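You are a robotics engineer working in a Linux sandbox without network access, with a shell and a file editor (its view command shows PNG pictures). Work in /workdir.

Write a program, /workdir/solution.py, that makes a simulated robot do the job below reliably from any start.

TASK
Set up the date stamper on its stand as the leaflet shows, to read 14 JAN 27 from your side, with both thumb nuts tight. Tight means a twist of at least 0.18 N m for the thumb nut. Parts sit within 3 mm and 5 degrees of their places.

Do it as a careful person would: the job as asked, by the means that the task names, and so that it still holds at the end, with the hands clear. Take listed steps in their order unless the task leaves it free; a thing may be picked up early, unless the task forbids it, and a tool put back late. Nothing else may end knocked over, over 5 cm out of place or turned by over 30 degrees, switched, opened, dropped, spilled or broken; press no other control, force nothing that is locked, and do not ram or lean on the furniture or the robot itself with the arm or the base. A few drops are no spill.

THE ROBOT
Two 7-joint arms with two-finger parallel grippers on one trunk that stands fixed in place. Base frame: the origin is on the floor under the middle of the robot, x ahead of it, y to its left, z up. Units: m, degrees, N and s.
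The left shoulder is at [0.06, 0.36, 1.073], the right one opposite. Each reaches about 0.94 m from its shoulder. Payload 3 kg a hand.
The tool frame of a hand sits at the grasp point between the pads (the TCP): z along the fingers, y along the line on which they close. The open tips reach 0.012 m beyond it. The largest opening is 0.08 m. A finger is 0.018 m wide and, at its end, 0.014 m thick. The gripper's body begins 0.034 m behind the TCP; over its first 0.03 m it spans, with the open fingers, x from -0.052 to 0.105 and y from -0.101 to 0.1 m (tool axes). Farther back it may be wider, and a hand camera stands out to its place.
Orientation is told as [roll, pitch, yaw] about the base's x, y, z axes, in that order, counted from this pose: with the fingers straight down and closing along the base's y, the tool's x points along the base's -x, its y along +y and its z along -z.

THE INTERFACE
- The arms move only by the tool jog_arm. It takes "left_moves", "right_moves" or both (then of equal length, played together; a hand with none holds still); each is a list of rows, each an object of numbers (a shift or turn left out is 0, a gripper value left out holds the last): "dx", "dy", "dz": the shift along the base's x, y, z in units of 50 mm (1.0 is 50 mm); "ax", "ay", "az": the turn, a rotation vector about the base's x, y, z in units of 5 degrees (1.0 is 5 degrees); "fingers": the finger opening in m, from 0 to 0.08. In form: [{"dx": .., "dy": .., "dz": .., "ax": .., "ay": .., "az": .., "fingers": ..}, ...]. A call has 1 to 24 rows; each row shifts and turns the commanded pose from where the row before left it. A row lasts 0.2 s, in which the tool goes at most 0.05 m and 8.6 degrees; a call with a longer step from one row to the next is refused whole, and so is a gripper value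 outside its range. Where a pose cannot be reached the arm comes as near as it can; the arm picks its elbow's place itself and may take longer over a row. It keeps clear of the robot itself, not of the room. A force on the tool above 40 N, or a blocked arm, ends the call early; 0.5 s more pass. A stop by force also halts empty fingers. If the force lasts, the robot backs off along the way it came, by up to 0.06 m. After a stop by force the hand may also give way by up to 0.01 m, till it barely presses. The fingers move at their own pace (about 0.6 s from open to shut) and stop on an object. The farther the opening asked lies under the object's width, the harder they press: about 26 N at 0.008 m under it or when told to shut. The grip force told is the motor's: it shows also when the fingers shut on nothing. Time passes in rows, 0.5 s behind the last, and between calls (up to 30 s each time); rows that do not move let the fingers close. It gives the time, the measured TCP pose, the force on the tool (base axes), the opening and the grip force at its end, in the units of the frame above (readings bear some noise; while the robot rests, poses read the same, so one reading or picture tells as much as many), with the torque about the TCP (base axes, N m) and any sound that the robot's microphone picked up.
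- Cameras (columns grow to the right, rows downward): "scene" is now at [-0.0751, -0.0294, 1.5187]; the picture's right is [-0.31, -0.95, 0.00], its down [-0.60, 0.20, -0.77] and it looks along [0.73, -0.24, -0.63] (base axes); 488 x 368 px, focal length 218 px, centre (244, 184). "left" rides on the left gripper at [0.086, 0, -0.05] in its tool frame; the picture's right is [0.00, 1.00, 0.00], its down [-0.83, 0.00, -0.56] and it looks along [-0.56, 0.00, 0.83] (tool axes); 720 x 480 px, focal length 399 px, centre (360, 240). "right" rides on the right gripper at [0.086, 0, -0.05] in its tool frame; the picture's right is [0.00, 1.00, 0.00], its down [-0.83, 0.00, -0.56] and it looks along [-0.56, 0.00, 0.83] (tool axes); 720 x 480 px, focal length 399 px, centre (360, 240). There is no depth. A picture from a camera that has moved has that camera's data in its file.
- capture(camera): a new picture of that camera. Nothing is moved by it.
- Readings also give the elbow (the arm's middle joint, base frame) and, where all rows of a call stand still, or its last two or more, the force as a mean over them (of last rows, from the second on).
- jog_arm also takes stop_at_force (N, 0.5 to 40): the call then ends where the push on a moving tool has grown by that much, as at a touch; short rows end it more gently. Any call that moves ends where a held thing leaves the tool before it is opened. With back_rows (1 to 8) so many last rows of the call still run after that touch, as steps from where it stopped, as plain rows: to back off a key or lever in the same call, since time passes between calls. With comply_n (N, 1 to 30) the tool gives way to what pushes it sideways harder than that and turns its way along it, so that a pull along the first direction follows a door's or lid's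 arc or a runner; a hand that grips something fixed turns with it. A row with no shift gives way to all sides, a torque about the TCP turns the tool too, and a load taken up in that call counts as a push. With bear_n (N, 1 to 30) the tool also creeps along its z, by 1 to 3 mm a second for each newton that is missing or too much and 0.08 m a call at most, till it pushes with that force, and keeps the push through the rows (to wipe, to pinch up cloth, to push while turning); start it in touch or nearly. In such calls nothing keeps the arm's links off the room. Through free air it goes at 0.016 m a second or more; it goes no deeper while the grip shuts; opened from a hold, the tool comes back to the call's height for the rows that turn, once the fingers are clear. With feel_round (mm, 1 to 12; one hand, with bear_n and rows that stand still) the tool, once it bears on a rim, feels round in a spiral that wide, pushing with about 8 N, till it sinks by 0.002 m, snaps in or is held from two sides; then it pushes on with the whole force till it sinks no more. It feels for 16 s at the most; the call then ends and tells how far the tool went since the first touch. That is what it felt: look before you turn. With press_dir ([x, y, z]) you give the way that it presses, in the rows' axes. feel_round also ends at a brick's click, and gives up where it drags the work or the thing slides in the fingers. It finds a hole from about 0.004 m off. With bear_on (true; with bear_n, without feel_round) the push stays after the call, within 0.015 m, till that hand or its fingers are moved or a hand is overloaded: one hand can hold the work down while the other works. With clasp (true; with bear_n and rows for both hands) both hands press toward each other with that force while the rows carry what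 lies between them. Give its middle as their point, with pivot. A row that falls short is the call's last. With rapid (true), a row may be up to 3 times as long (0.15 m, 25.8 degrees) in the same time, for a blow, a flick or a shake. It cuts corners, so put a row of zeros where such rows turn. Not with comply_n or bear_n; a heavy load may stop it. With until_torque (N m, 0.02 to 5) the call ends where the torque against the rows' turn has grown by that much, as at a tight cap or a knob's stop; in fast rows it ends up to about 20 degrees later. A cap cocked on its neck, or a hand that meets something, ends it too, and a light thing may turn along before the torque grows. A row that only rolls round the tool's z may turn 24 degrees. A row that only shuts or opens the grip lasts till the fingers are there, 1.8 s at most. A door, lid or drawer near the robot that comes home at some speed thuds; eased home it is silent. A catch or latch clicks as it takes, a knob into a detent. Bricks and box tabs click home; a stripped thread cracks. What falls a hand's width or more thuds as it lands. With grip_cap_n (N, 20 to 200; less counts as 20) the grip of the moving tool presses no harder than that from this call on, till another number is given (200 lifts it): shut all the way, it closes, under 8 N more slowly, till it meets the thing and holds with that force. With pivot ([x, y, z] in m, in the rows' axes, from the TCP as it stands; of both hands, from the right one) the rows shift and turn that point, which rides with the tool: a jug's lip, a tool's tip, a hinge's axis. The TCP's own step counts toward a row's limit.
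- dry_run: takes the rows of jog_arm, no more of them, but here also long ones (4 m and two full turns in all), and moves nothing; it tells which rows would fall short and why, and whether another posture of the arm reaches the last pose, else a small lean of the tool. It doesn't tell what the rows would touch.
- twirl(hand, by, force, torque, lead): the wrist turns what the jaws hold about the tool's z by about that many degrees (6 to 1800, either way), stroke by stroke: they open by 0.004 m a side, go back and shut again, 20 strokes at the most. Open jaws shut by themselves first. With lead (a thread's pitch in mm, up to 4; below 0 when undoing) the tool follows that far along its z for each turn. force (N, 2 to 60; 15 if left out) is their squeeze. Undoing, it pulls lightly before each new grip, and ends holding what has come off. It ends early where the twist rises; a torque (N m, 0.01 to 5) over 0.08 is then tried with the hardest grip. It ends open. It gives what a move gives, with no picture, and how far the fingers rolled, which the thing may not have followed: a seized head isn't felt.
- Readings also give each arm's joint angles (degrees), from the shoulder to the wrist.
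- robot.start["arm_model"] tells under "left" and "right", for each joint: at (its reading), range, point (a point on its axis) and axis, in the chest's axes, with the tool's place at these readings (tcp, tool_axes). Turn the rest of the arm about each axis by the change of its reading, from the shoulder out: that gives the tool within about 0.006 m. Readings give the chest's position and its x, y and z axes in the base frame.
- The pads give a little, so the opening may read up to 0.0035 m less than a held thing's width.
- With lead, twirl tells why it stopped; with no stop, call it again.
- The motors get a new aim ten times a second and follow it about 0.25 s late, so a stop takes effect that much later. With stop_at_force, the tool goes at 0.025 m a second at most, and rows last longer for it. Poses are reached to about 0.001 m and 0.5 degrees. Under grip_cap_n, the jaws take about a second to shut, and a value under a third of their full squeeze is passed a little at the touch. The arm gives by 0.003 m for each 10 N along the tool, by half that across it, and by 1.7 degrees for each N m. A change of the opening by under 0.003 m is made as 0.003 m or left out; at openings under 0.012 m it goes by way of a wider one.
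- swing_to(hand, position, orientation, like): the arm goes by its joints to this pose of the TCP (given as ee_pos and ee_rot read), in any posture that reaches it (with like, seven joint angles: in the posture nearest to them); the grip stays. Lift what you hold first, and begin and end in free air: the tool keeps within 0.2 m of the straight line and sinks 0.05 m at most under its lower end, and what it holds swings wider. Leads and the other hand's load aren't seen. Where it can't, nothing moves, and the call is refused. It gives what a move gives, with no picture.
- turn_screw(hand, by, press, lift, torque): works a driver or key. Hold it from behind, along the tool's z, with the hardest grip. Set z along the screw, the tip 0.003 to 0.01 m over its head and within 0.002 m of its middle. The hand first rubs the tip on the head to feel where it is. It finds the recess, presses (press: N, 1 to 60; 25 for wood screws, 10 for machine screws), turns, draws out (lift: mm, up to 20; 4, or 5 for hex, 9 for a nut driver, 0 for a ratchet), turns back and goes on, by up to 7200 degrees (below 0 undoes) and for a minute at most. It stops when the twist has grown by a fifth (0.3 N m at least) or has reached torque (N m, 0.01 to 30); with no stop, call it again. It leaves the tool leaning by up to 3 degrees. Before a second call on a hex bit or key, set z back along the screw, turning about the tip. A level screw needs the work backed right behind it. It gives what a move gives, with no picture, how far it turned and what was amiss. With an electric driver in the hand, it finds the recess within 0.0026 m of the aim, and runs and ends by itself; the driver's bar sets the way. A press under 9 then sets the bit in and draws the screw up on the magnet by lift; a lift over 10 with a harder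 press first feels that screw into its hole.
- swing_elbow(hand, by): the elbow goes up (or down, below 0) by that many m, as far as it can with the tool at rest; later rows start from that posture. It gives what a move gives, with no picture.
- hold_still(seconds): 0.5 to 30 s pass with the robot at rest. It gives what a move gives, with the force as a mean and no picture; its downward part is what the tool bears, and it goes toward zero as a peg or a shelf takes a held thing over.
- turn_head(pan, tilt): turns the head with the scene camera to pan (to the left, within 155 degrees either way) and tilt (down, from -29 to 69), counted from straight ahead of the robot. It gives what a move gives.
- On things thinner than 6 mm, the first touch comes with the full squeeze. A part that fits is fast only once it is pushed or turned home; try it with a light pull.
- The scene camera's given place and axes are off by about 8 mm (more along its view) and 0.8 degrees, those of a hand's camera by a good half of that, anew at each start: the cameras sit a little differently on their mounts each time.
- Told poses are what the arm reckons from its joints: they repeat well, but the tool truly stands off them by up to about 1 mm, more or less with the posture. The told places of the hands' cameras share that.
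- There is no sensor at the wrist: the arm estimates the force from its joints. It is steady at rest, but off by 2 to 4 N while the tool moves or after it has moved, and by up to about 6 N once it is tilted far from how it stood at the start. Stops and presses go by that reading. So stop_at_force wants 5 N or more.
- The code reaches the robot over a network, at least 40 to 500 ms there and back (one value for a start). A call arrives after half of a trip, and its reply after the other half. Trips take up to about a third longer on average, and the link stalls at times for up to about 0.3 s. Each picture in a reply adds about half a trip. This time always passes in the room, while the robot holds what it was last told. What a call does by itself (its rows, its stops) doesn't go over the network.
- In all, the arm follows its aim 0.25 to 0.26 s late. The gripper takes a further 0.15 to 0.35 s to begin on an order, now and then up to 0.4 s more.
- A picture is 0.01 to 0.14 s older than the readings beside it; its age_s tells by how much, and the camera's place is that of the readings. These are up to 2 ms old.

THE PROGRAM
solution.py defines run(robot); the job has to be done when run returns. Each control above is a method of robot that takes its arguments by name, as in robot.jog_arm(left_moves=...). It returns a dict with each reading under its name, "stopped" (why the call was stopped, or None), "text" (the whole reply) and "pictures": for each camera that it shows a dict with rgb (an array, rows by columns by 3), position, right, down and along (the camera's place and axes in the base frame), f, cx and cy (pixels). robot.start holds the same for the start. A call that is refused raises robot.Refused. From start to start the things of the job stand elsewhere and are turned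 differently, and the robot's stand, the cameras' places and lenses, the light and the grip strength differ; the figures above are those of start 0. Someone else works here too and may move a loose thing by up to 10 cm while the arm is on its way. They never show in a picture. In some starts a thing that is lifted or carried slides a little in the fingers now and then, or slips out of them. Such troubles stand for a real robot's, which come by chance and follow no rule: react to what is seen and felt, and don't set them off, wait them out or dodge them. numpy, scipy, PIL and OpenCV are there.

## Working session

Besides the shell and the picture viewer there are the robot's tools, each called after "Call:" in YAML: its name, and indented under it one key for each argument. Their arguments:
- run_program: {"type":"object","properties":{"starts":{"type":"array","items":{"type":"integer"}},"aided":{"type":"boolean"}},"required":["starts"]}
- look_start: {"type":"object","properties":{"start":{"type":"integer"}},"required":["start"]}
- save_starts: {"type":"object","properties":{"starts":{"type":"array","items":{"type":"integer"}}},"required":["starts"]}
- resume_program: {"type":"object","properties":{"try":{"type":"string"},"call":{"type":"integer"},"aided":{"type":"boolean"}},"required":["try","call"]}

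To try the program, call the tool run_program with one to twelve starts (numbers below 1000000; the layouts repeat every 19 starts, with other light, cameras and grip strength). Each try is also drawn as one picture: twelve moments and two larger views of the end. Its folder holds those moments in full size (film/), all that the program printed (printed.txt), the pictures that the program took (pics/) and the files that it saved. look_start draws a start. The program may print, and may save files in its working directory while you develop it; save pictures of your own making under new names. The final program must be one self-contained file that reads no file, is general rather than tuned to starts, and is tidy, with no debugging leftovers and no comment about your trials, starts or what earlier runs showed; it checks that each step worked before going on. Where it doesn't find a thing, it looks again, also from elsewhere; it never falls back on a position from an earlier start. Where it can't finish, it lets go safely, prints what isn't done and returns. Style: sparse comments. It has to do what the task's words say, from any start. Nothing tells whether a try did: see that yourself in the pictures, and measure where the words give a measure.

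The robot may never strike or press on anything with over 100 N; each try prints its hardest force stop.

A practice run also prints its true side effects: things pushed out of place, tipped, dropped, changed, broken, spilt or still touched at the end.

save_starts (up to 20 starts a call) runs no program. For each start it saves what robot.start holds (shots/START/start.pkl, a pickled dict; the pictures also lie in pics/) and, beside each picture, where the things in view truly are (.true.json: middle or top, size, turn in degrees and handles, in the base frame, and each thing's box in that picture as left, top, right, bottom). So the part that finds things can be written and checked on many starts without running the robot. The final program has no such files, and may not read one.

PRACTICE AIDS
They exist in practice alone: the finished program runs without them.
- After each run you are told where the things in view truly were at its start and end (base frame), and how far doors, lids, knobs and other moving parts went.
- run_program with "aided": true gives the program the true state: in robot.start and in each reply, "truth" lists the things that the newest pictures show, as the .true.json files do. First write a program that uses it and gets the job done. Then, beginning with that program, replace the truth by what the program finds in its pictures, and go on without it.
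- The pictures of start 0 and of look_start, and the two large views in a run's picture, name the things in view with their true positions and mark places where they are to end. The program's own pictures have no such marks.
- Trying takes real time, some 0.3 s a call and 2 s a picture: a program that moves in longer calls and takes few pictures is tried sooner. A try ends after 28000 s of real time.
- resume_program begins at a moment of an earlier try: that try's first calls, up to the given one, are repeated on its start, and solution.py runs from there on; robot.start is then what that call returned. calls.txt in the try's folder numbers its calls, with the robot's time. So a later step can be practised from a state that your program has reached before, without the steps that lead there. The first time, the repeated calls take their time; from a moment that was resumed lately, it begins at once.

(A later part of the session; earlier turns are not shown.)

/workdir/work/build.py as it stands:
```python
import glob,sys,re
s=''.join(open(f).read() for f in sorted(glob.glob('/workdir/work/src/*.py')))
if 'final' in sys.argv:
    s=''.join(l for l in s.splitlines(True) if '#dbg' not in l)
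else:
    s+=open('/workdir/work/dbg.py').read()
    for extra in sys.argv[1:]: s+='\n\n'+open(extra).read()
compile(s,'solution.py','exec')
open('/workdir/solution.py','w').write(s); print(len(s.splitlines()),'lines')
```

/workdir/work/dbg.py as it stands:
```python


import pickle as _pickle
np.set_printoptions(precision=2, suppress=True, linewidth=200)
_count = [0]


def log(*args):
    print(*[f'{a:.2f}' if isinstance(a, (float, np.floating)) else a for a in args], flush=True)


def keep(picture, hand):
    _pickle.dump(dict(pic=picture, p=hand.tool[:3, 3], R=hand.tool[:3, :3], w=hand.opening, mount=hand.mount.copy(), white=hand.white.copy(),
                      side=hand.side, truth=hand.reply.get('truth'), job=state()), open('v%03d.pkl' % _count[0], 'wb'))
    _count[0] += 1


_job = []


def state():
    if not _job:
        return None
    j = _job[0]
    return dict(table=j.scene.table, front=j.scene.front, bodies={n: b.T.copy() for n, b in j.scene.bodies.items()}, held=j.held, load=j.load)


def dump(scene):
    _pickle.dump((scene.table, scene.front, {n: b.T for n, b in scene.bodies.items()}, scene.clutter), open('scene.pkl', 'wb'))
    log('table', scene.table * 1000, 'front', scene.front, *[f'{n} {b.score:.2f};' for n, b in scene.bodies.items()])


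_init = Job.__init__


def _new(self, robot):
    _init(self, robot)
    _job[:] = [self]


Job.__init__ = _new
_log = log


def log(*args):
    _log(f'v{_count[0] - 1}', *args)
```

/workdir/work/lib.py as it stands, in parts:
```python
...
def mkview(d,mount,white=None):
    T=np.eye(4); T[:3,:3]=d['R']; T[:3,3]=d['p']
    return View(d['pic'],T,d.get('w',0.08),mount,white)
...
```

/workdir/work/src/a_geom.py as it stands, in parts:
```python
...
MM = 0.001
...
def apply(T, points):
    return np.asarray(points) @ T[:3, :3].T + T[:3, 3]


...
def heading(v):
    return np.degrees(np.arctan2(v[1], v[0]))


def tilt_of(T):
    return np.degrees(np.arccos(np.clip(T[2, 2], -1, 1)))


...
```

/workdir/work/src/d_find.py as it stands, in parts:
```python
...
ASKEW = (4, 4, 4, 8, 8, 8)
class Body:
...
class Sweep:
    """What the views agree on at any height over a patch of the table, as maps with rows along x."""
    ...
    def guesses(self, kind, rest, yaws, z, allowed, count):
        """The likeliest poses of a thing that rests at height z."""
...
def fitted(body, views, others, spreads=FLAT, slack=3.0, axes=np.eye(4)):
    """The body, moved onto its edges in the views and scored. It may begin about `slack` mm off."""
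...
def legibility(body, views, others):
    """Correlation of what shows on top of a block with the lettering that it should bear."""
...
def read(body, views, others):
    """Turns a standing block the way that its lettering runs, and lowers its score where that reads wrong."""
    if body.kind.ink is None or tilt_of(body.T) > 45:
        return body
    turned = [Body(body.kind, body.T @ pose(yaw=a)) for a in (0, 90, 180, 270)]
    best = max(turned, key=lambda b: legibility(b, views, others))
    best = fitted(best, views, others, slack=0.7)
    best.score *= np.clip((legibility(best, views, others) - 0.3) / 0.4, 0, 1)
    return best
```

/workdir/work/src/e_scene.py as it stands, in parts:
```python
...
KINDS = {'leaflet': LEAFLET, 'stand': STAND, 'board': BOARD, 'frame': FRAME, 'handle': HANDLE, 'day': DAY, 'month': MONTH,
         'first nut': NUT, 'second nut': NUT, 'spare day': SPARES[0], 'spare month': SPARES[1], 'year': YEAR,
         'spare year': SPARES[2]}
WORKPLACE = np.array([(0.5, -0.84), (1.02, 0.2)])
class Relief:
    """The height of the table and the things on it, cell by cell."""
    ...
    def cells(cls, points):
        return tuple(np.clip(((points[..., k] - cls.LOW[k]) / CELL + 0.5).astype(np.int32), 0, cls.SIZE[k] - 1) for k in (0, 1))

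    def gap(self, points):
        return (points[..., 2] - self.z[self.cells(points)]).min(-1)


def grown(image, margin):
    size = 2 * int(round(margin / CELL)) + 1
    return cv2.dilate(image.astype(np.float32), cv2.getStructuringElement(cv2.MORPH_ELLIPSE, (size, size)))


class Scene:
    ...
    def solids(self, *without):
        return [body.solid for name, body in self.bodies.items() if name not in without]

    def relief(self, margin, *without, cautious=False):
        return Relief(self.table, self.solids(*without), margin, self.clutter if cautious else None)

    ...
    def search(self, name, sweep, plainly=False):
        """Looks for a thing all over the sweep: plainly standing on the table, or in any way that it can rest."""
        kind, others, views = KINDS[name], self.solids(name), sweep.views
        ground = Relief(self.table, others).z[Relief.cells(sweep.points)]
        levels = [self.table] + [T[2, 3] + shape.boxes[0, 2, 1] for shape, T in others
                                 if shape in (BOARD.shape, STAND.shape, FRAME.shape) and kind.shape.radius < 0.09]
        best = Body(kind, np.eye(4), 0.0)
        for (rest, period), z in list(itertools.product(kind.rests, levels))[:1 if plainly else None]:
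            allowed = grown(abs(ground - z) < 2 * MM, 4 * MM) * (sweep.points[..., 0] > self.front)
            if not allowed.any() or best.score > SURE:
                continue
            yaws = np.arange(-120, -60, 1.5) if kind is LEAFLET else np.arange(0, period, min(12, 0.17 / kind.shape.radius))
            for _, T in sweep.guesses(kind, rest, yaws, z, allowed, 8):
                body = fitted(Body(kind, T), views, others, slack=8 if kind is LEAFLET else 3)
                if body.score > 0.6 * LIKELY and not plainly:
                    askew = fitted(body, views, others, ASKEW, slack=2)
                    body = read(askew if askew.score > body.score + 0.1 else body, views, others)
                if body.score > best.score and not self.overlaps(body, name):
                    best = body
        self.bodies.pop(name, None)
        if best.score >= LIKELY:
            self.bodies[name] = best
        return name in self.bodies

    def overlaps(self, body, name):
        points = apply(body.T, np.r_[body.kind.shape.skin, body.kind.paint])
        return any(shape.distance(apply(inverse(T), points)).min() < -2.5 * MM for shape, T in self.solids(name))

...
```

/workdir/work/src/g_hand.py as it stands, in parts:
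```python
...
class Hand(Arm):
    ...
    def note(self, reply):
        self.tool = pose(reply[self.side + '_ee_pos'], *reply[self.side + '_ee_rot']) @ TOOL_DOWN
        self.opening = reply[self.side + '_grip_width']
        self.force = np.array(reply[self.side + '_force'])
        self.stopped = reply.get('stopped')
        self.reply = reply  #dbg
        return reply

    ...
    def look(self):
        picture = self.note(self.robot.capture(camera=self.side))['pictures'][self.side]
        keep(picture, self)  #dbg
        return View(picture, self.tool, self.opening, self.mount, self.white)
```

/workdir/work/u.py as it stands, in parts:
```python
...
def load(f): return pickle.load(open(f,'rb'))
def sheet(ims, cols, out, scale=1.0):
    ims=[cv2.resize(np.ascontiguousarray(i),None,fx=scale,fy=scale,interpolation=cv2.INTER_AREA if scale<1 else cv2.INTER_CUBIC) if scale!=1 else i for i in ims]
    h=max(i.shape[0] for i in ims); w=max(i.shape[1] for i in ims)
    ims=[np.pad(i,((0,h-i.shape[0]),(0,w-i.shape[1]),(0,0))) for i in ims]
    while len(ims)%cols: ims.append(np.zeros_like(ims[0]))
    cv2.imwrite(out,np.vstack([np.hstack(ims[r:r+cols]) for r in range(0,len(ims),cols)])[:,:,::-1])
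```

```bash
cd /workdir/work && python3 - <<'E'
import re
p='src/g_hand.py'; s=open(p).read()
s=s.replace("picture = self.note(self.robot.capture(camera=self.side))['pictures'][self.side]","picture = self.robot.capture(camera=self.side)['pictures'][self.side]")
open(p,'w').write(s)
E
python3 build.py
```

```text
1211 lines
```

Call:
run_program:
  starts: [0]

```text
start 0: the program crashed; ended at 152 s after 88 calls; force stops 0; side effects: none; picture: runs/010_start0/film.png
truly, at the start (base frame, m): stamp stand middle [0.744, -0.331, 0.747], turned -93.0 degrees; type frame middle [0.605, -0.297, 0.752], turned -98.0 degrees; month block middle [0.589, -0.167, 0.745], turned 14.0 degrees; day block middle [0.79, -0.163, 0.745], turned 52.0 degrees; year block middle [0.633, 0.037, 0.745], turned 150.0 degrees; stamp handle middle [0.751, -0.576, 0.757], turned -56.0 degrees; thumb nut middle [0.619, -0.559, 0.736], turned 52.0 degrees; thumb nut middle [0.626, -0.442, 0.736], turned -9.0 degrees; year block middle [0.672, -0.04, 0.753], turned -90.0 degrees; month block middle [0.727, -0.095, 0.753], turned -90.0 degrees; day block middle [0.672, -0.15, 0.753], turned -90.0 degrees; type board middle [0.7, -0.095, 0.734], turned -90.0 degrees; timer knob middle [0.74, 0.12, 0.738], turned -55.0 degrees; pressing arm middle [0.625, 0.196, 0.751], turned -90.0 degrees; hinge pin middle [0.749, 0.21, 0.755], turned -90.0 degrees; pin rest middle [0.749, 0.21, 0.743], turned -90.0 degrees
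truly, at the end (base frame, m): stamp stand middle [0.744, -0.331, 0.747], turned -93.0 degrees; type frame middle [0.744, -0.331, 0.782], turned -93.0 degrees; month block middle [0.589, -0.167, 0.745], turned 14.0 degrees; day block middle [0.745, -0.301, 0.771], turned -93.0 degrees; year block middle [0.633, 0.037, 0.745], turned 150.0 degrees; stamp handle middle [0.751, -0.576, 0.757], turned -56.0 degrees; pressing arm middle [0.625, 0.196, 0.751], turned -90.0 degrees; year block middle [0.672, -0.04, 0.753], turned -90.0 degrees; timer knob middle [0.74, 0.12, 0.738], turned -55.0 degrees; hinge pin middle [0.749, 0.21, 0.755], turned -90.0 degrees; pin rest middle [0.749, 0.21, 0.743], turned -90.0 degrees; type board middle [0.7, -0.095, 0.734], turned -90.0 degrees; month block middle [0.727, -0.095, 0.753], turned -90.0 degrees; day block middle [0.672, -0.15, 0.753], turned -90.0 degrees; heating strip middle [0.62, 0.455, 0.748], turned -90.0 degrees; sealing machine body middle [0.76, 0.41, 0.781], turned -90.0 degrees
4]
v13   sunk [ 0.54 -0.14  0.76] [ 0.8 -0.7  0.4]
v14   seated 0.71 [ 0.36 -0.25  0.96] 0.28
v14 day 13.33 right lean 20.00 [ 0.66 -0.23  0.73]
v15   sight day 0.64 [0.02 0.56 0.  ] 0.06
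v16   sight day 0.59 [ 0.22 -0.23  0.  ] 0.37
v16   grip 21.40 26.00 [ 0.2  0.8 -1. ]
v17   in hand 0.53 [0.04 0.23 0.62] 0.84
v18   held 0.64 [-0.07  0.   -0.01] 0.13
v19   held 0.58 [-0.   -0.04  0.04] 0.54
v19   down [ 0.2   0.67 -0.83] [-0.1  1.5  2.4]
v19   short by [0.5  1.   2.28] 0.00 [12.2, 38.7, 3.9, 106.7, -31.4, 44.7, -50.3]
v19 day 0.66 right lean 0.02 seat
v20   sight day 0.65 [ 0.26  0.07 -0.01] 0.21
v21   sight day 0.65 [-0.09  0.1  -0.01] 0.04
v21   grip 20.20 25.60 [-0.5  0.1 -1. ]
v22   in hand 0.57 [ 0.01  0.12 -0.53] 0.31
v23   held 0.60 [ 0.15  0.03 -0.03] 0.03
v24   held 0.59 [ 0.02 -0.05 -0.03] 0.58
v24   align 0.70 [ 744.28 -332.02  758.38] -92.89 [  0.43  -0.81 -11.33] 0.81
v25   held 0.61 [ 0.19  0.01 -0.03] 0.30
v25   align 0.68 [ 744.21 -331.8   758.41] -92.95 [ 0.29  0.32 -0.14] 0.39
v26   held 0.60 [ 0.01  0.03 -0.02] 0.08
v26   align 0.70 [ 744.26 -332.09  758.44] -92.87 [-0.68  0.39 -0.33] 0.25
v27   held 0.61 [ 0.05 -0.02 -0.03] 0.10
v27   align 0.70 [ 744.07 -332.23  758.47] -92.89 [ 0.32 -0.01 -0.22] 0.22
v28   held 0.61 [-0.01 -0.02 -0.02] 0.19
v28   align 0.69 [ 744.11 -332.24  758.49] -92.92 [ 0.46 -0.04 -0.12] 0.35
v29   held 0.62 [ 0.06  0.04 -0.03] 0.29
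v29   align 0.73 [ 743.99 -332.25  758.52] -92.88 [-0.25 -0.13  0.29] 0.53
v29   stopped: stopped in row 9 (right hand): the force on the tool changed by as much as was asked; the commanded pose now lies on the row's line, as far along as the tool got [ 746.1 -302.5  787.8] [0.1 1.4 0. ]
v29   sunk [0.65 0.33 1.21] [0.1 1.4 0. ]
v30   seated 0.73 [0.67 0.74 0.84] 0.18
v30 month 44.11 right lean 44.00 [ 0.63 -0.33  0.74]
Traceback (most recent call last):
  File "solution.py", line 1164, in run
    job.fit(name)
    ~~~~~~~^^^^^^
  File "solution.py", line 1153, in fit
    self.pick(name, move)
    ~~~~~~~~~^^^^^^^^^^^^
  File "solution.py", line 1069, in pick
    self.sight(name, tool, move)
    ~~~~~~~~~~^^^^^^^^^^^^^^^^^^
  File "solution.py", line 1089, in sight
    raise Surprise(f'the {name} is not where it was')
<run_path>.Surprise: the month is not where it was
```

```bash
cd /workdir && cat runs/010_start0/printed.txt | head -80; ls runs/010_start0 runs/010_start0/pics | head -90
```

```text
v7 table 729.38 front 0.55 leaflet 0.73; stand 0.61; board 0.60; frame 0.66; handle 0.61; day 0.68; month 0.52; first nut 0.69; second nut 0.64; spare day 0.56; spare month 0.65; year 0.57; spare year 0.60;
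v7 frame 0.40 right lean 0.01 seat
v8   sight frame 0.72 [-0.03  0.35 -0.01] 0.02
v9   sight frame 0.71 [ 0.05  0.18 -0.02] 0.06
v9   grip 39.80 26.60 [ 0.7 -0.2 -1.2]
v10   in hand 0.71 [-0.41 -0.05  0.23] 0.42
v11   held 0.69 [-0.12 -0.04 -0.01] 0.33
v12   held 0.76 [0.04 0.   0.  ] 0.07
v12   align 0.57 [ 743.53 -332.33  729.37] 87.07 [ -0.11  -0.35 -11.67] 0.38
v13   held 0.76 [ 0.01 -0.01  0.02] 0.06
v13   align 0.64 [ 743.58 -332.24  729.35] 87.03 [-0.04 -0.16 -0.36] 0.45
v13   stopped: stopped in row 5 (right hand): the force on the tool changed by as much as was asked; the commanded pose now lies on the row's line, as far along as the tool got [ 744.2 -332.   773.9] [ 0.8 -0.7  0.4]
v13   sunk [ 0.54 -0.14  0.76] [ 0.8 -0.7  0.4]
v14   seated 0.71 [ 0.36 -0.25  0.96] 0.28
v14 day 13.33 right lean 20.00 [ 0.66 -0.23  0.73]
v15   sight day 0.64 [0.02 0.56 0.  ] 0.06
v16   sight day 0.59 [ 0.22 -0.23  0.  ] 0.37
v16   grip 21.40 26.00 [ 0.2  0.8 -1. ]
v17   in hand 0.53 [0.04 0.23 0.62] 0.84
v18   held 0.64 [-0.07  0.   -0.01] 0.13
v19   held 0.58 [-0.   -0.04  0.04] 0.54
v19   down [ 0.2   0.67 -0.83] [-0.1  1.5  2.4]
v19   short by [0.5  1.   2.28] 0.00 [12.2, 38.7, 3.9, 106.7, -31.4, 44.7, -50.3]
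v19 day 0.66 right lean 0.02 seat
v20   sight day 0.65 [ 0.26  0.07 -0.01] 0.21
v21   sight day 0.65 [-0.09  0.1  -0.01] 0.04
v21   grip 20.20 25.60 [-0.5  0.1 -1. ]
v22   in hand 0.57 [ 0.01  0.12 -0.53] 0.31
v23   held 0.60 [ 0.15  0.03 -0.03] 0.03
v24   held 0.59 [ 0.02 -0.05 -0.03] 0.58
v24   align 0.70 [ 744.28 -332.02  758.38] -92.89 [  0.43  -0.81 -11.33] 0.81
v25   held 0.61 [ 0.19  0.01 -0.03] 0.30
v25   align 0.68 [ 744.21 -331.8   758.41] -92.95 [ 0.29  0.32 -0.14] 0.39
v26   held 0.60 [ 0.01  0.03 -0.02] 0.08
v26   align 0.70 [ 744.26 -332.09  758.44] -92.87 [-0.68  0.39 -0.33] 0.25
v27   held 0.61 [ 0.05 -0.02 -0.03] 0.10
v27   align 0.70 [ 744.07 -332.23  758.47] -92.89 [ 0.32 -0.01 -0.22] 0.22
v28   held 0.61 [-0.01 -0.02 -0.02] 0.19
v28   align 0.69 [ 744.11 -332.24  758.49] -92.92 [ 0.46 -0.04 -0.12] 0.35
v29   held 0.62 [ 0.06  0.04 -0.03] 0.29
v29   align 0.73 [ 743.99 -332.25  758.52] -92.88 [-0.25 -0.13  0.29] 0.53
v29   stopped: stopped in row 9 (right hand): the force on the tool changed by as much as was asked; the commanded pose now lies on the row's line, as far along as the tool got [ 746.1 -302.5  787.8] [0.1 1.4 0. ]
v29   sunk [0.65 0.33 1.21] [0.1 1.4 0. ]
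v30   seated 0.73 [0.67 0.74 0.84] 0.18
v30 month 44.11 right lean 44.00 [ 0.63 -0.33  0.74]
Traceback (most recent call last):
  File "solution.py", line 1164, in run
    job.fit(name)
    ~~~~~~~^^^^^^
  File "solution.py", line 1153, in fit
    self.pick(name, move)
    ~~~~~~~~~^^^^^^^^^^^^
  File "solution.py", line 1069, in pick
    self.sight(name, tool, move)
    ~~~~~~~~~~^^^^^^^^^^^^^^^^^^
  File "solution.py", line 1089, in sight
    raise Surprise(f'the {name} is not where it was')
<run_path>.Surprise: the month is not where it was
runs/010_start0:
calls.txt
film
film.png
pics
printed.txt
scene.pkl
solution.py
v000.pkl
v001.pkl
v002.pkl
v003.pkl
v004.pkl
v005.pkl
v006.pkl
v007.pkl
v008.pkl
v009.pkl
v010.pkl
v011.pkl
v012.pkl
v013.pkl
v014.pkl
v015.pkl
v016.pkl
v017.pkl
v018.pkl
v019.pkl
v020.pkl
v021.pkl
v022.pkl
v023.pkl
v024.pkl
v025.pkl
v026.pkl
v027.pkl
v028.pkl
v029.pkl
v030.pkl
v031.pkl

runs/010_start0/pics:
000_left.json
000_left.png
000_right.json
000_right.png
000_scene.json
000_scene.png
004_right.json
004_right.png
006_right.json
006_right.png
009_right.json
009_right.png
011_right.json
011_right.png
014_right.json
014_right.png
016_right.json
016_right.png
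019_right.json
019_right.png
021_right.json
021_right.png
025_right.json
025_right.png
029_right.json
029_right.png
032_right.json
032_right.png
035_right.json
035_right.png
039_right.json
039_right.png
042_right.json
042_right.png
047_right.json
047_right.png
052_right.json
052_right.png
056_right.json
056_right.png
059_right.json
059_right.png
062_right.json
062_right.png
067_right.json
067_right.png
074_right.json
074_right.png
```

View /workdir/runs/010_start0/film.png

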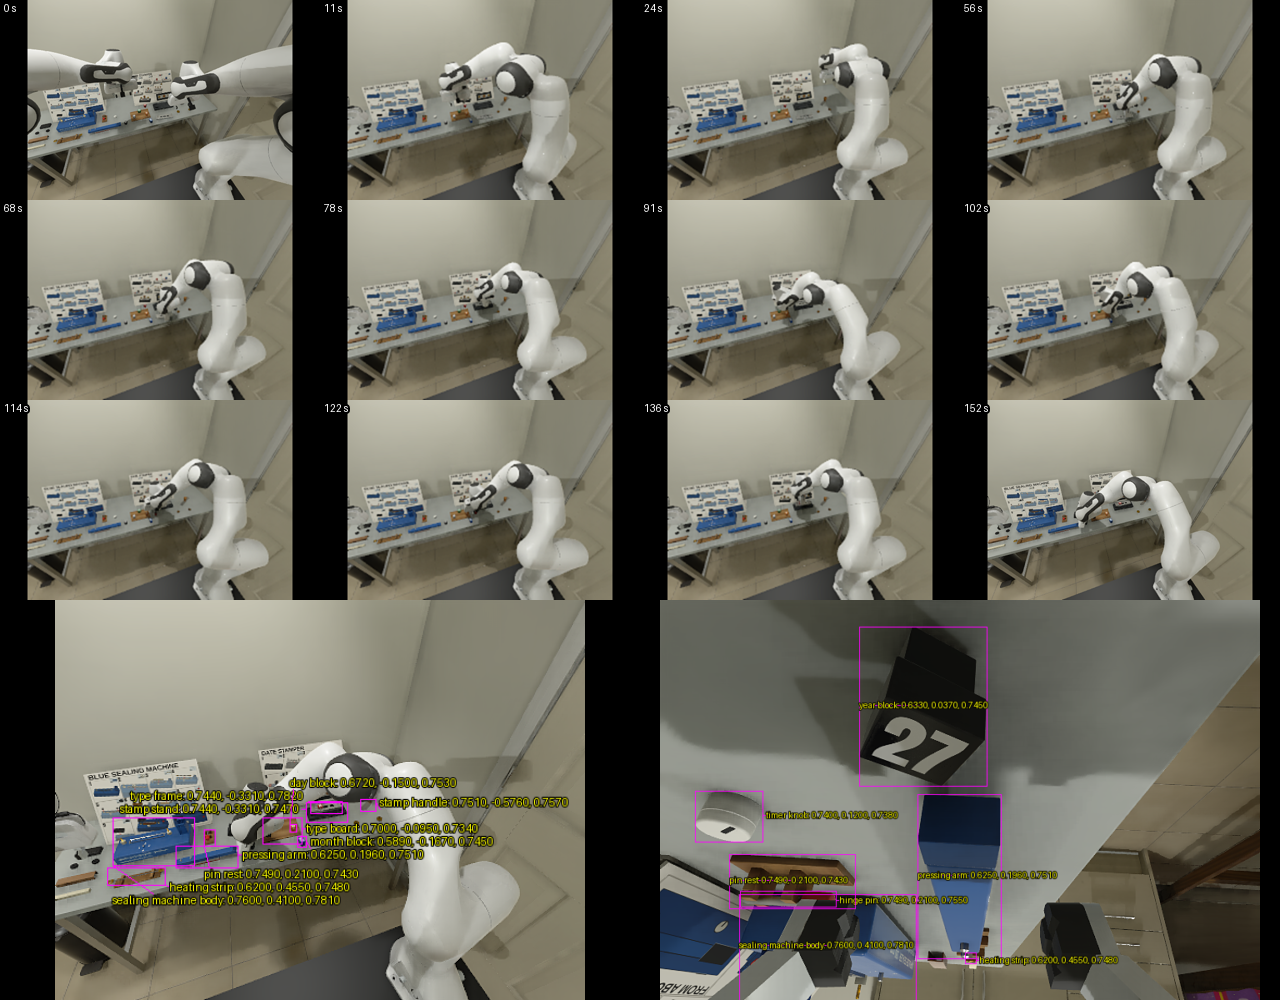

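```bash
cd /workdir/work && cat t1.py; cat u.py; python3 - <<'E'
from lib import *
t,f,B,c=load('/workdir/runs/010_start0/scene.pkl')
for n,T in B.items(): print(n,T[:3,3]*1000,heading(T[:,0]),tilt_of(T))
D=[load(f'/workdir/runs/010_start0/v{k:03d}.pkl') for k in range(8)]
sheet([d['pic']['rgb'][::-1,::-1] for d in D],'/tmp/a.png',cols=4) if 'sheet' in globals() else 0
E
```

```text
from lib import *
ims=[]
for s in map(int,sys.argv[1:]):
    mount=CAMERA_MOUNT.copy(); white=np.ones(3,np.float32); t=time.time()
    V=[mkview(load(f'../runs/008_start{s}/v{k:02d}.pkl'),mount,white) for k in range(8)]
    sc=Scene(); pads=pad_edges(V); x=seat_camera(pads)
    mount[:]=nudged(CAMERA_MOUNT,x); white[:]=table_colour(V,sc.table)
    tr=load(f'fit{s}.pkl')[1]
    sw=Sweep(V,*WORKPLACE); out=[]
    for name in ('stand','board','frame','handle'): sc.search(name,sw,True)
    mount[:]=calibrate(sc,V,pads,x); sc.bodies={}
    sw=Sweep(V,*WORKPLACE); sc.find_front(sw)
    for name in KINDS: sc.search(name,sw)
    mount[:]=calibrate(sc,V,pads,x); sc.find_clutter(sw)
    for name in KINDS:
        b=sc.bodies.get(name)
        if b is None: out.append(name+' MISSING'); continue
        n,q=min(tr,key=lambda q:np.linalg.norm(b.T[:3,3]-q[1][:3,3]))
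        out.append(f"{name} {b.score:.2f} d{np.linalg.norm(b.T[:3,3]-q[:3,3])/MM:.1f} a{wrap(heading(b.T[:,0])-heading(q[:,0]),360 if b.kind.ink is not None else 1):.0f} t{tilt_of(b.T):.0f};")
    print(s,f'{time.time()-t:.0f}s table {sc.table:.4f} front {sc.front:.3f}',*out)
    z=sc.relief(0).z; im=np.dstack([np.clip((z-0.72)*4000,0,255)]*3).astype(np.uint8); im[sc.clutter]=(255,0,0)
    for p in sc.free_spots('day',np.array([.06,-.36,1.07])): i,j=Relief.cells(p); cv2.circle(im,(int(j),int(i)),4,(0,255,0),-1)
    ims.append(im[150:420,120:670][::-1,::-1])
    pickle.dump((sc.table,sc.front,{n:b.T for n,b in sc.bodies.items()},sc.clutter),open(f'scene{s}.pkl','wb'))
sheet(ims,2,'v0.png')
import cv2, pickle, numpy as np, glob, os, sys
def load(f): return pickle.load(open(f,'rb'))
def sheet(ims, cols, out, scale=1.0):
    ims=[cv2.resize(np.ascontiguousarray(i),None,fx=scale,fy=scale,interpolation=cv2.INTER_AREA if scale<1 else cv2.INTER_CUBIC) if scale!=1 else i for i in ims]
    h=max(i.shape[0] for i in ims); w=max(i.shape[1] for i in ims)
    ims=[np.pad(i,((0,h-i.shape[0]),(0,w-i.shape[1]),(0,0))) for i in ims]
    while len(ims)%cols: ims.append(np.zeros_like(ims[0]))
    cv2.imwrite(out,np.vstack([np.hstack(ims[r:r+cols]) for r in range(0,len(ims),cols)])[:,:,::-1])
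leaflet [ 827.99 -279.96  733.47] -91.21058692677876 60.65316671793277
stand [ 743.57 -332.37  729.38] 87.13367498502967 0.005172427037275155
board [699.92 -95.7  729.37] 90.03821769393136 0.008297442531400984
frame [ 605.01 -298.3   729.38] 81.69868496844437 0.0019523337382961216
handle [ 750.77 -577.26  729.38] 124.2640030833883 0.005798128326408854
day [ 789.99 -163.95  729.38] 52.016485460545795 0.004788657163735907
month [625.23  81.92 767.07] 178.89643564092393 176.72647917934862
first nut [ 618.18 -559.22  729.37] 0.003187598073702923 0.0007578778949543432
second nut [ 625.85 -442.36  729.37] 3.994785714925414 0.0015033380577333501
spare day [ 672.76 -151.06  737.36] -89.97635655492465 0.00213578879539089
spare month [727.7  -96.22 737.37] -90.21975369691029 0.006137892161653361
year [633.67  35.22 729.38] 149.38397469512392 0.0012702051675129622
spare year [672.8  -40.99 737.37] -89.21661655507117 0.001163463570921986Traceback (most recent call last):
  File "<stdin>", line 5, in <module>
TypeError: sheet() got multiple values for argument 'cols'
```

```bash
cd /workdir/work && cat > t5.py <<'E'
from lib import *
run=sys.argv[1]
D=[load(f'/workdir/runs/{run}/v{k:03d}.pkl') for k in range(8)]
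sheet([d['pic']['rgb'][::-1,::-1] for d in D],3,'v0.png',0.6)
E
python3 t5.py 010_start0
```

```text
(no output)
```

View /workdir/work/v0.png

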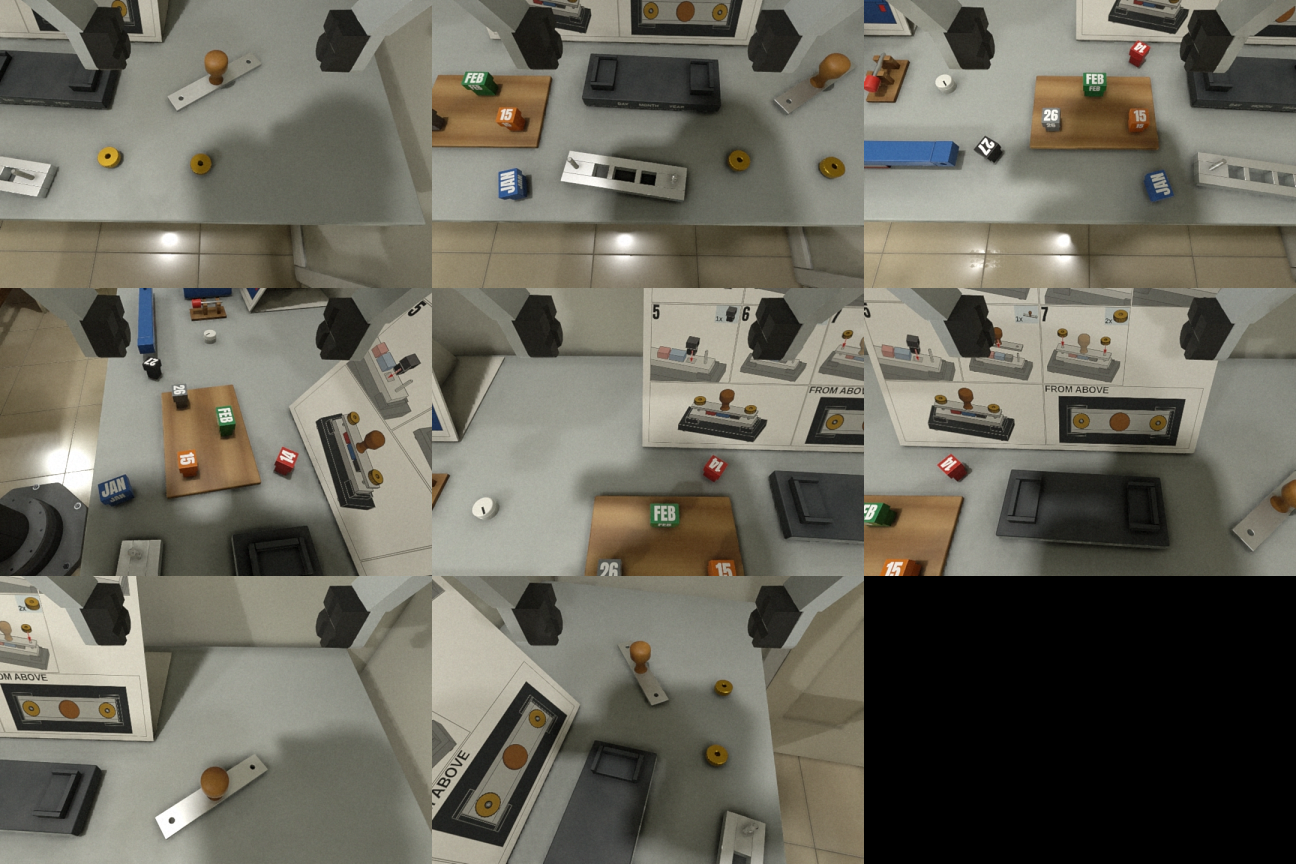

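```bash
cd /workdir/work && cat > t6.py <<'E'
from lib import *
run=sys.argv[1]; name=sys.argv[2]
D=[load(f'/workdir/runs/{run}/v{k:03d}.pkl') for k in range(9)]
mount,white=D[8]['mount'],D[8]['white']
V=[mkview(d,mount,white) for d in D[:8]]
t,f,B,c=load(f'/workdir/runs/{run}/scene.pkl')
sc=Scene(); sc.table,sc.front=t,f; sc.bodies={n:Body(KINDS[n],T) for n,T in B.items() if n!=name}
sw=Sweep(V,*WORKPLACE); kind=KINDS[name]; others=sc.solids()
ground = Relief(sc.table, others).z[Relief.cells(sw.points)]
for rest,period in kind.rests:
    allowed = grown(abs(ground - t) < 2 * MM, 4 * MM) * (sw.points[..., 0] > sc.front)
    for g,T in sw.guesses(kind,rest,np.arange(0, period, min(12, 0.17 / kind.shape.radius)),t,allowed,8):
        b=fitted(Body(kind,T),V,others); a=fitted(b,V,others,ASKEW,2); r=read(b,V,others)
        print(f'{tilt_of(rest):.0f} g{g:.2f}',T[:2,3]*1000,f'{heading(T[:,0]):.0f} fit {b.score:.2f}',b.T[:2,3]*1000,f'{heading(b.T[:,0]):.0f} askew {a.score:.2f} read {r.score:.2f} {heading(r.T[:,0]):.0f} leg {legibility(r,V,others):.2f}',sc.overlaps(r,name))
E
python3 t6.py 010_start0 month
```

```text
0 g0.31 [ 588.13 -167.72] 14 fit 0.49 [ 589.52 -168.28] 15 askew 0.49 read 0.49 15 leg 0.94 False
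0 g0.29 [624.2   86.24] 0 fit 0.42 [626.03  87.26] 4 askew 0.46 read 0.03 97 leg 0.34 False
0 g0.25 [623.78  73.77] 176 fit 0.26 [625.48  75.25] 168 askew 0.34 read 0.00 85 leg -0.10 False
0 g0.22 [629.75 122.19] 92 fit 0.31 [629.13 121.41] 89 askew 0.34 read 0.00 -90 leg 0.17 False
0 g0.19 [629.75 144.19] 92 fit 0.27 [629.11 139.22] 90 askew 0.32 read 0.00 -90 leg 0.09 False
81 g0.25 [632.15 108.71] -1 fit 0.31 [633.59 110.23] -12 askew 0.35 read 0.31 -12 leg -0.11 False
81 g0.19 [646.7  119.35] -92 fit 0.16 [646.43 120.97] -87 askew 0.24 read 0.16 -87 leg 0.10 False
81 g0.19 [646.7  131.35] -92 fit 0.15 [645.89 131.02] -93 askew 0.25 read 0.15 -93 leg 0.11 False
81 g0.18 [ 599.68 -161.87] -71 fit 0.27 [ 600.18 -160.88] -67 askew 0.30 read 0.27 -67 leg -0.14 False
81 g0.15 [619.3  131.35] 92 fit 0.17 [616.33 128.26] 103 askew 0.15 read 0.17 103 leg 0.00 False
83 g0.29 [ 603.64 -164.84] -163 fit 0.36 [ 604.07 -165.34] -166 askew 0.48 read 0.36 -166 leg -0.10 False
83 g0.27 [642.37  86.72] -177 fit 0.33 [643.17  86.71] -179 askew 0.39 read 0.33 -179 leg -0.04 False
83 g0.22 [624.79 126.34] -85 fit 0.29 [626.75 126.07] -87 askew 0.30 read 0.29 -87 leg -0.30 False
83 g0.18 [633.29 114.08] -99 fit 0.33 [631.94 115.27] -95 askew 0.33 read 0.33 -95 leg -0.16 False
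83 g0.17 [624.79 150.34] -85 fit 0.23 [626.15 149.4 ] -85 askew 0.26 read 0.23 -85 leg 0.06 False
83 g0.14 [621.97  99.73] 84 fit 0.26 [625.97 100.27] 92 askew 0.28 read 0.26 92 leg 0.00 False
180 g0.24 [629.58  84.36] 176 fit 0.38 [626.51  84.84] -178 askew 0.51 read 0.38 -178 leg 0.00 False
180 g0.17 [633.58  96.36] 176 fit 0.36 [629.48  94.13] 180 askew 0.39 read 0.36 180 leg 0.00 False
180 g0.14 [624.32 122.45] 92 fit 0.33 [624.42 122.92] 86 askew 0.39 read 0.33 86 leg 0.00 False
180 g0.13 [ 588.53 -168.15] 21 fit 0.34 [ 587.34 -167.38] 18 askew 0.42 read 0.34 18 leg 0.00 False
180 g0.12 [630.32 132.45] 92 fit 0.29 [630.13 133.39] 89 askew 0.33 read 0.29 89 leg 0.00 False
```

```bash
cd /workdir/work && python3 - <<'E'
p='src/d_find.py'; s=open(p).read()
s=s.replace("best.score *= np.clip((legibility(best, views, others) - 0.3) / 0.4, 0, 1)","best.score *= np.clip((legibility(best, views, others) - 0.3) / 0.4, 0, 1.3)")
s=s.replace('''and lowers its score where that reads wrong."""''','''and weighs its score by how well that reads."""''')
open(p,'w').write(s)
p='src/e_scene.py'; s=open(p).read()
old=s[s.index("        ground = Relief(self.table, others).z[Relief.cells(sweep.points)]"):s.index("        levels = [self.table]")]
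s=s.replace(old,"        relief = Relief(self.table, others)\n        ground = relief.z[Relief.cells(sweep.points)]\n")
s=s.replace("""                    body = read(askew if askew.score > body.score + 0.1 else body, views, others)
""","""                    propped = abs(relief.gap(apply(askew.T, kind.shape.skin))) < 2 * MM
                    body = read(askew if propped and askew.score > body.score + 0.1 else body, views, others)
""")
open(p,'w').write(s)
E
python3 build.py
```

```text
1213 lines
```

Call:
run_program:
  starts: [0]

```text
start 0: the program crashed; ended at 495 s after 205 calls; force stops 0; side effects: ds nut is still touched; picture: runs/011_start0/film.png
truly, at the start (base frame, m): stamp stand middle [0.744, -0.331, 0.747], turned -93.0 degrees; type frame middle [0.605, -0.297, 0.752], turned -98.0 degrees; month block middle [0.589, -0.167, 0.745], turned 14.0 degrees; day block middle [0.79, -0.163, 0.745], turned 52.0 degrees; year block middle [0.633, 0.037, 0.745], turned 150.0 degrees; stamp handle middle [0.751, -0.576, 0.757], turned -56.0 degrees; thumb nut middle [0.619, -0.559, 0.736], turned 52.0 degrees; thumb nut middle [0.626, -0.442, 0.736], turned -9.0 degrees; year block middle [0.672, -0.04, 0.753], turned -90.0 degrees; month block middle [0.727, -0.095, 0.753], turned -90.0 degrees; day block middle [0.672, -0.15, 0.753], turned -90.0 degrees; type board middle [0.7, -0.095, 0.734], turned -90.0 degrees; timer knob middle [0.74, 0.12, 0.738], turned -55.0 degrees; pressing arm middle [0.625, 0.196, 0.751], turned -90.0 degrees; hinge pin middle [0.749, 0.21, 0.755], turned -90.0 degrees; pin rest middle [0.749, 0.21, 0.743], turned -90.0 degrees
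truly, at the end (base frame, m): stamp stand middle [0.744, -0.331, 0.747], turned -93.0 degrees; type frame middle [0.776, -0.332, 0.774], turned -93.0 degrees; month block middle [0.769, -0.332, 0.777], turned -90.0 degrees; day block middle [0.769, -0.302, 0.779], turned -94.0 degrees; year block middle [0.769, -0.361, 0.777], turned -90.0 degrees; stamp handle middle [0.805, -0.332, 0.754], turned 91.0 degrees; thumb nut middle [0.74, -0.39, 0.825], turned -111.0 degrees; leaflet middle [0.925, -0.28, 0.863], turned -91.0 degrees; day block middle [0.672, -0.15, 0.753], turned -90.0 degrees; month block middle [0.727, -0.095, 0.753], turned -90.0 degrees; type board middle [0.7, -0.095, 0.734], turned -90.0 degrees; heating strip middle [0.62, 0.455, 0.748], turned -90.0 degrees; year block middle [0.672, -0.04, 0.753], turned -90.0 degrees; strip rest middle [0.62, 0.455, 0.738], turned -90.0 degrees; insulating bar middle [0.615, 0.665, 0.736], turned -90.0 degrees; pressing arm middle [0.625, 0.196, 0.751], turned -90.0 degrees
 22.0, 44.2, 113.5]
right_elbow: [0.328, -0.2721, 1.237]
chest position: [0.0, -0.0003, 1. [-0.72 -1.89  5.42]
v62 clock: 397.4
left_ee_pos: [0.4506, 0.4497, 1.0599]
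left_ee_rot: [0.0, 0.0, 0.0]
left_force: [-1.6, 0.5, 0.3]
left_mean force: [-1.49, 0.65, 0.33]
left_wrist_torque: [-0.06, -0.01, -0.01]
left_grip_width: 0.0799
left_finger_force: 0.1
left_joint angles: [4.1, -26.0, -16.1, 146.0, -8.1, 59.4, -6.3]
left_elbow: [-0.0058, 0.388, 1.3919]
right_ee_pos: [0.7469, -0.2733, 0.8131]
right_ee_rot: [-0.4, 1.8, -120.5]
right_force: [0.6, -1.2, 0.3]
right_mean force: [0.71, -0.37, 0.47]
right_wrist_torque: [0.25, -0.01, -0.13]
right_grip_width: 0.0386
right_finger_force: 0.0
right_joint angles: [24.2, 46.4, -20.2, 92.1, 23.2, 44.8, 113.8]
right_elbow: [0.329, -0.2699, 1.2349]
chest position: [0.0, -0.0003, [ 0.08 -1.99  4.42]
v63 clock: 468.7
left_ee_pos: [0.4505, 0.4497, 1.0599]
left_ee_rot: [0.0, 0.0, 0.0]
left_force: [-1.1, 1.3, 0.0]
left_mean force: [-1.15, 1.33, -0.15]
left_wrist_torque: [-0.21, -0.13, -0.04]
left_grip_width: 0.0799
left_finger_force: 0.0
left_joint angles: [4.1, -26.0, -16.0, 146.0, -8.1, 59.4, -6.3]
left_elbow: [-0.0058, 0.388, 1.3919]
right_ee_pos: [0.7464, -0.2733, 0.816]
right_ee_rot: [0.6, -1.4, 58.2]
right_force: [1.6, 0.0, 2.0]
right_mean force: [1.64, 0.01, 1.9]
right_wrist_torque: [0.08, 0.09, -0.08]
right_grip_width: 0.0
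right_finger_force: 21.2
right_joint angles: [-4.2, 44.7, 12.9, 92.6, -11.0, 43.6, -45.2]
right_elbow: [0.3401, -0.362, 1.2408]
chest position: [0.0, -0.0003, 1.0729] [-0.42 -1.99  7.32]
v65   seated 0.00 [-1.51  1.18 -1.01] 8.24
v65 second nut 0.00 right lean 0.03 seat
v66   sight second nut 0.63 [0.13 0.46 0.  ] 3.65
v67   sight second nut 0.62 [-0.24 -0.11  0.01] 1.22
v67   grip 25.20 26.60 [-0.4  0.7  0.3]
v68   in hand 0.61 [ 0.26 -0.   -0.48] 1.12
v69   held 0.64 [-0.3   0.02 -0.01] 0.67
v70   held 0.62 [-0.03  0.   -0.01] 0.20
Traceback (most recent call last):
  File "solution.py", line 1166, in run
    job.fit(name)
    ~~~~~~~^^^^^^
  File "solution.py", line 1157, in fit
    return self.insert(name, move)
           ~~~~~~~~~~~^^^^^^^^^^^^
  File "solution.py", line 1124, in insert
    raise Surprise(f'the {base} is not where it was')
<run_path>.Surprise: the frame is not where it was
```

```bash
cd /workdir && grep -v "^left_\|^chest\|elbow" runs/011_start0/printed.txt | grep -v "held\|sight" | sed -n 12,140p | cut -c1-220; tail -32 runs/011_start0/calls.txt | cut -c1-200
```

```text
v17   in hand 0.52 [0.06 0.34 0.25] 0.31
v19   down [0.4  0.17 0.04] [ 0.3 -1.2  3.9]
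v19   short by [0.8  0.1  3.11] 0.00 [12.6, 39.0, 3.7, 106.2, -31.4, 45.3, -50.1]
v19 day 0.66 right lean 0.01 seat
v21   grip 20.20 25.90 [1.5 0.2 1.8]
v22   in hand 0.54 [ 0.11  0.04 -1.09] 0.55
v24   align 0.69 [ 744.19 -332.13  758.16] -92.90 [  0.26  -0.2  -11.8 ] 0.63
v25   align 0.67 [ 744.12 -332.32  758.19] -92.99 [-0.26  0.37 -0.4 ] 0.53
v26   align 0.70 [ 744.08 -332.08  758.22] -92.87 [0.63 0.09 0.1 ] 0.51
v27   align 0.69 [ 743.75 -331.95  758.24] -92.69 [-0.87 -0.3  -0.3 ] 0.35
v28   align 0.67 [ 744.03 -332.24  758.27] -92.88 [0.98 0.17 0.31] 0.19
v29   align 0.72 [ 743.91 -332.01  758.3 ] -92.89 [-0.31  0.16  0.52] 0.16
v29   stopped: stopped in row 8 (right hand): the force on the tool changed by as much as was asked; the commanded pose now lies on the row's line, as far along as the tool got [ 745.8 -302.1  788.2] [-0.2 -0.4 -1.2]
v29   sunk [0.31 0.34 1.28] [-0.2 -0.4 -1.2]
v30   seated 0.74 [0.12 0.86 1.09] 0.58
v30 month 0.66 right lean 0.02 seat
v32   grip 20.20 26.30 [1.4 0.9 4.6]
v33   in hand 0.58 [ 0.37 -0.06 -0.19] 0.24
v35   align 0.65 [ 743.91 -331.5   758.32] -92.88 [  0.16   0.5  -12.37] 0.24
v36   align 0.64 [ 743.95 -331.57  758.35] -92.88 [-0.09  0.18  0.82] 0.51
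v36   stopped: stopped in row 8 (right hand): the force on the tool changed by as much as was asked; the commanded pose now lies on the row's line, as far along as the tool got [ 744.5 -331.2  787. ] [ 1.5 -0.1  0.3]
v36   sunk [ 0.49 -0.18  0.88] [ 1.5 -0.1  0.3]
v37   seated 0.71 [ 0.36 -0.29  1.15] 0.56
v37 year 2.66 right lean 0.01 seat
v39   grip 20.20 26.20 [-0.6  1.  -0.4]
v40   in hand 0.61 [-0.6  -0.17 -0.3 ] 1.19
v42   align 0.59 [ 743.82 -331.4   758.37] -92.91 [  0.42  -0.63 -11.85] 0.73
v43   align 0.66 [ 743.94 -331.45  758.38] -92.96 [-0.52 -0.17  0.05] 0.28
v44   align 0.65 [ 743.82 -331.47  758.4 ] -92.95 [-0.53 -0.2   0.06] 0.40
v45   align 0.63 [ 744.07 -331.6   758.41] -92.97 [ 0.68  0.56 -0.03] 0.26
v46   align 0.62 [ 744.19 -331.66  758.43] -93.00 [ 0.41 -0.31  0.07] 0.21
v47   align 0.64 [ 743.85 -331.57  758.44] -92.99 [-0.51 -0.11  0.18] 0.46
v47   stopped: stopped in row 9 (right hand): the force on the tool changed by as much as was asked; the commanded pose now lies on the row's line, as far along as the tool got [ 742.  -361.9  787.4] [1.2 0.5 0.3]
v47   sunk [-0.29  0.11  1.02] [1.2 0.5 0.3]
v48   seated 0.74 [-0.27  0.48  1.35] 1.04
v48 handle 0.00 right lean 0.04 seat
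v50   grip 30.70 25.60 [2.8 0.3 0.6]
v51   in hand 0.76 [-0.06 -0.13 -0.14] 0.37
v53   align 0.69 [ 743.68 -331.7   758.44] -93.19 [ -0.49   0.37 -12.42] 0.19
v54   align 0.71 [ 743.61 -331.7   758.45] -93.19 [0.27 0.   0.2 ] 0.22
v54   stopped: stopped in row 8 (right hand): the force on the tool changed by as much as was asked; the commanded pose now lies on the row's line, as far along as the tool got [ 744.2 -331.9  831. ] [ 2.9 -0.3 -0.6]
v54   sunk [ 0.73 -0.3   1.  ] [ 2.9 -0.3 -0.6]
v55   seated 0.70 [-0.21  0.    0.85] 0.33
v55 first nut 0.00 right lean 0.03 seat
v57   grip 25.10 25.50 [ 1.5 -0.8  0.4]
v58   in hand 0.57 [ 0.32  0.02 -0.49] 0.31
v60   align 0.75 [ 744.04 -331.86  758.46] -93.11 [ -0.66  -0.37 -11.91] 0.50
v61   align 0.76 [ 743.53 -331.6   758.46] -93.29 [ 0.02 -0.01  0.18] 0.75
v61   stopped: stopped in row 4 (right hand): the force on the tool changed by as much as was asked; the commanded pose now lies on the row's line, as far along as the tool got [ 747.1 -271.9  815.7] [1.1 0.6 1. ]
v61   sunk [ 0.28 -0.59  7.02] [1.1 0.6 1. ]
v61 clock: 334.5
right_ee_pos: [0.7461, -0.2732, 0.8141]
right_ee_rot: [-0.1, 1.8, -119.5]
right_force: [0.5, -0.4, 0.7]
right_mean force: [0.99, -0.27, 0.51]
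right_wrist_torque: [0.17, 0.05, -0.09]
right_grip_width: 0.0388
right_finger_force: 0.0
right_joint angles: [23.6, 45.8, -19.4, 92.6, 22.0, 44.2, 113.5]
v62 clock: 397.4
right_ee_pos: [0.7469, -0.2733, 0.8131]
right_ee_rot: [-0.4, 1.8, -120.5]
right_force: [0.6, -1.2, 0.3]
right_mean force: [0.71, -0.37, 0.47]
right_wrist_torque: [0.25, -0.01, -0.13]
right_grip_width: 0.0386
right_finger_force: 0.0
right_joint angles: [24.2, 46.4, -20.2, 92.1, 23.2, 44.8, 113.8]
v63 clock: 468.7
right_ee_pos: [0.7464, -0.2733, 0.816]
right_ee_rot: [0.6, -1.4, 58.2]
right_force: [1.6, 0.0, 2.0]
right_mean force: [1.64, 0.01, 1.9]
right_wrist_torque: [0.08, 0.09, -0.08]
right_grip_width: 0.0
right_finger_force: 21.2
right_joint angles: [-4.2, 44.7, 12.9, 92.6, -11.0, 43.6, -45.2]
v65   seated 0.00 [-1.51  1.18 -1.01] 8.24
v65 second nut 0.00 right lean 0.03 seat
v67   grip 25.20 26.60 [-0.4  0.7  0.3]
v68   in hand 0.61 [ 0.26 -0.   -0.48] 1.12
Traceback (most recent call last):
  File "solution.py", line 1166, in run
    job.fit(name)
    ~~~~~~~^^^^^^
  File "solution.py", line 1157, in fit
    return self.insert(name, move)
           ~~~~~~~~~~~^^^^^^^^^^^^
  File "solution.py", line 1124, in insert
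    raise Surprise(f'the {base} is not where it was')
<run_path>.Surprise: the frame is not where it was
174 264.4 s jog_arm
175 268.4 s jog_arm
176 269.9 s jog_arm
177 270.1 s capture
178 271.8 s jog_arm
179 272.0 s capture
180 273.8 s jog_arm
181 334.5 s twirl
182 334.7 s capture
183 397.4 s twirl
184 397.6 s capture
185 468.7 s twirl
186 468.9 s capture
187 470.8 s jog_arm
188 472.4 s jog_arm
189 472.6 s capture
190 474.5 s jog_arm
191 476.8 s jog_arm
192 478.7 s jog_arm
193 479.0 s capture
194 480.5 s jog_arm
195 482.2 s jog_arm
196 482.4 s capture
197 483.8 s jog_arm
198 485.7 s jog_arm
199 485.9 s capture
200 487.6 s jog_arm
201 487.8 s capture
202 489.4 s jog_arm
203 493.5 s jog_arm
204 494.8 s jog_arm
205 495.0 s capture
```

```bash
cd /workdir/work && cat > show.py <<'E'
from lib import *
run=sys.argv[1]; ks=list(map(int,sys.argv[2:]))
ims=[]
for k in ks:
    d=load(f'/workdir/runs/{run}/v{k:03d}.pkl'); im=np.ascontiguousarray(d['pic']['rgb'][::-1,::-1]).astype(np.uint8)
    cv2.putText(im,f'v{k}',(5,470),0,1,(255,255,0),2); ims.append(im)
n=len(ims); sheet(ims,1 if n==1 else 2 if n<=4 else 3,'v0.png',1 if n==1 else 0.85 if n<=4 else 0.6)
E
python3 show.py 011_start0 53 54 58 59 60 61 62 63 64
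```

```text
(no output)
```

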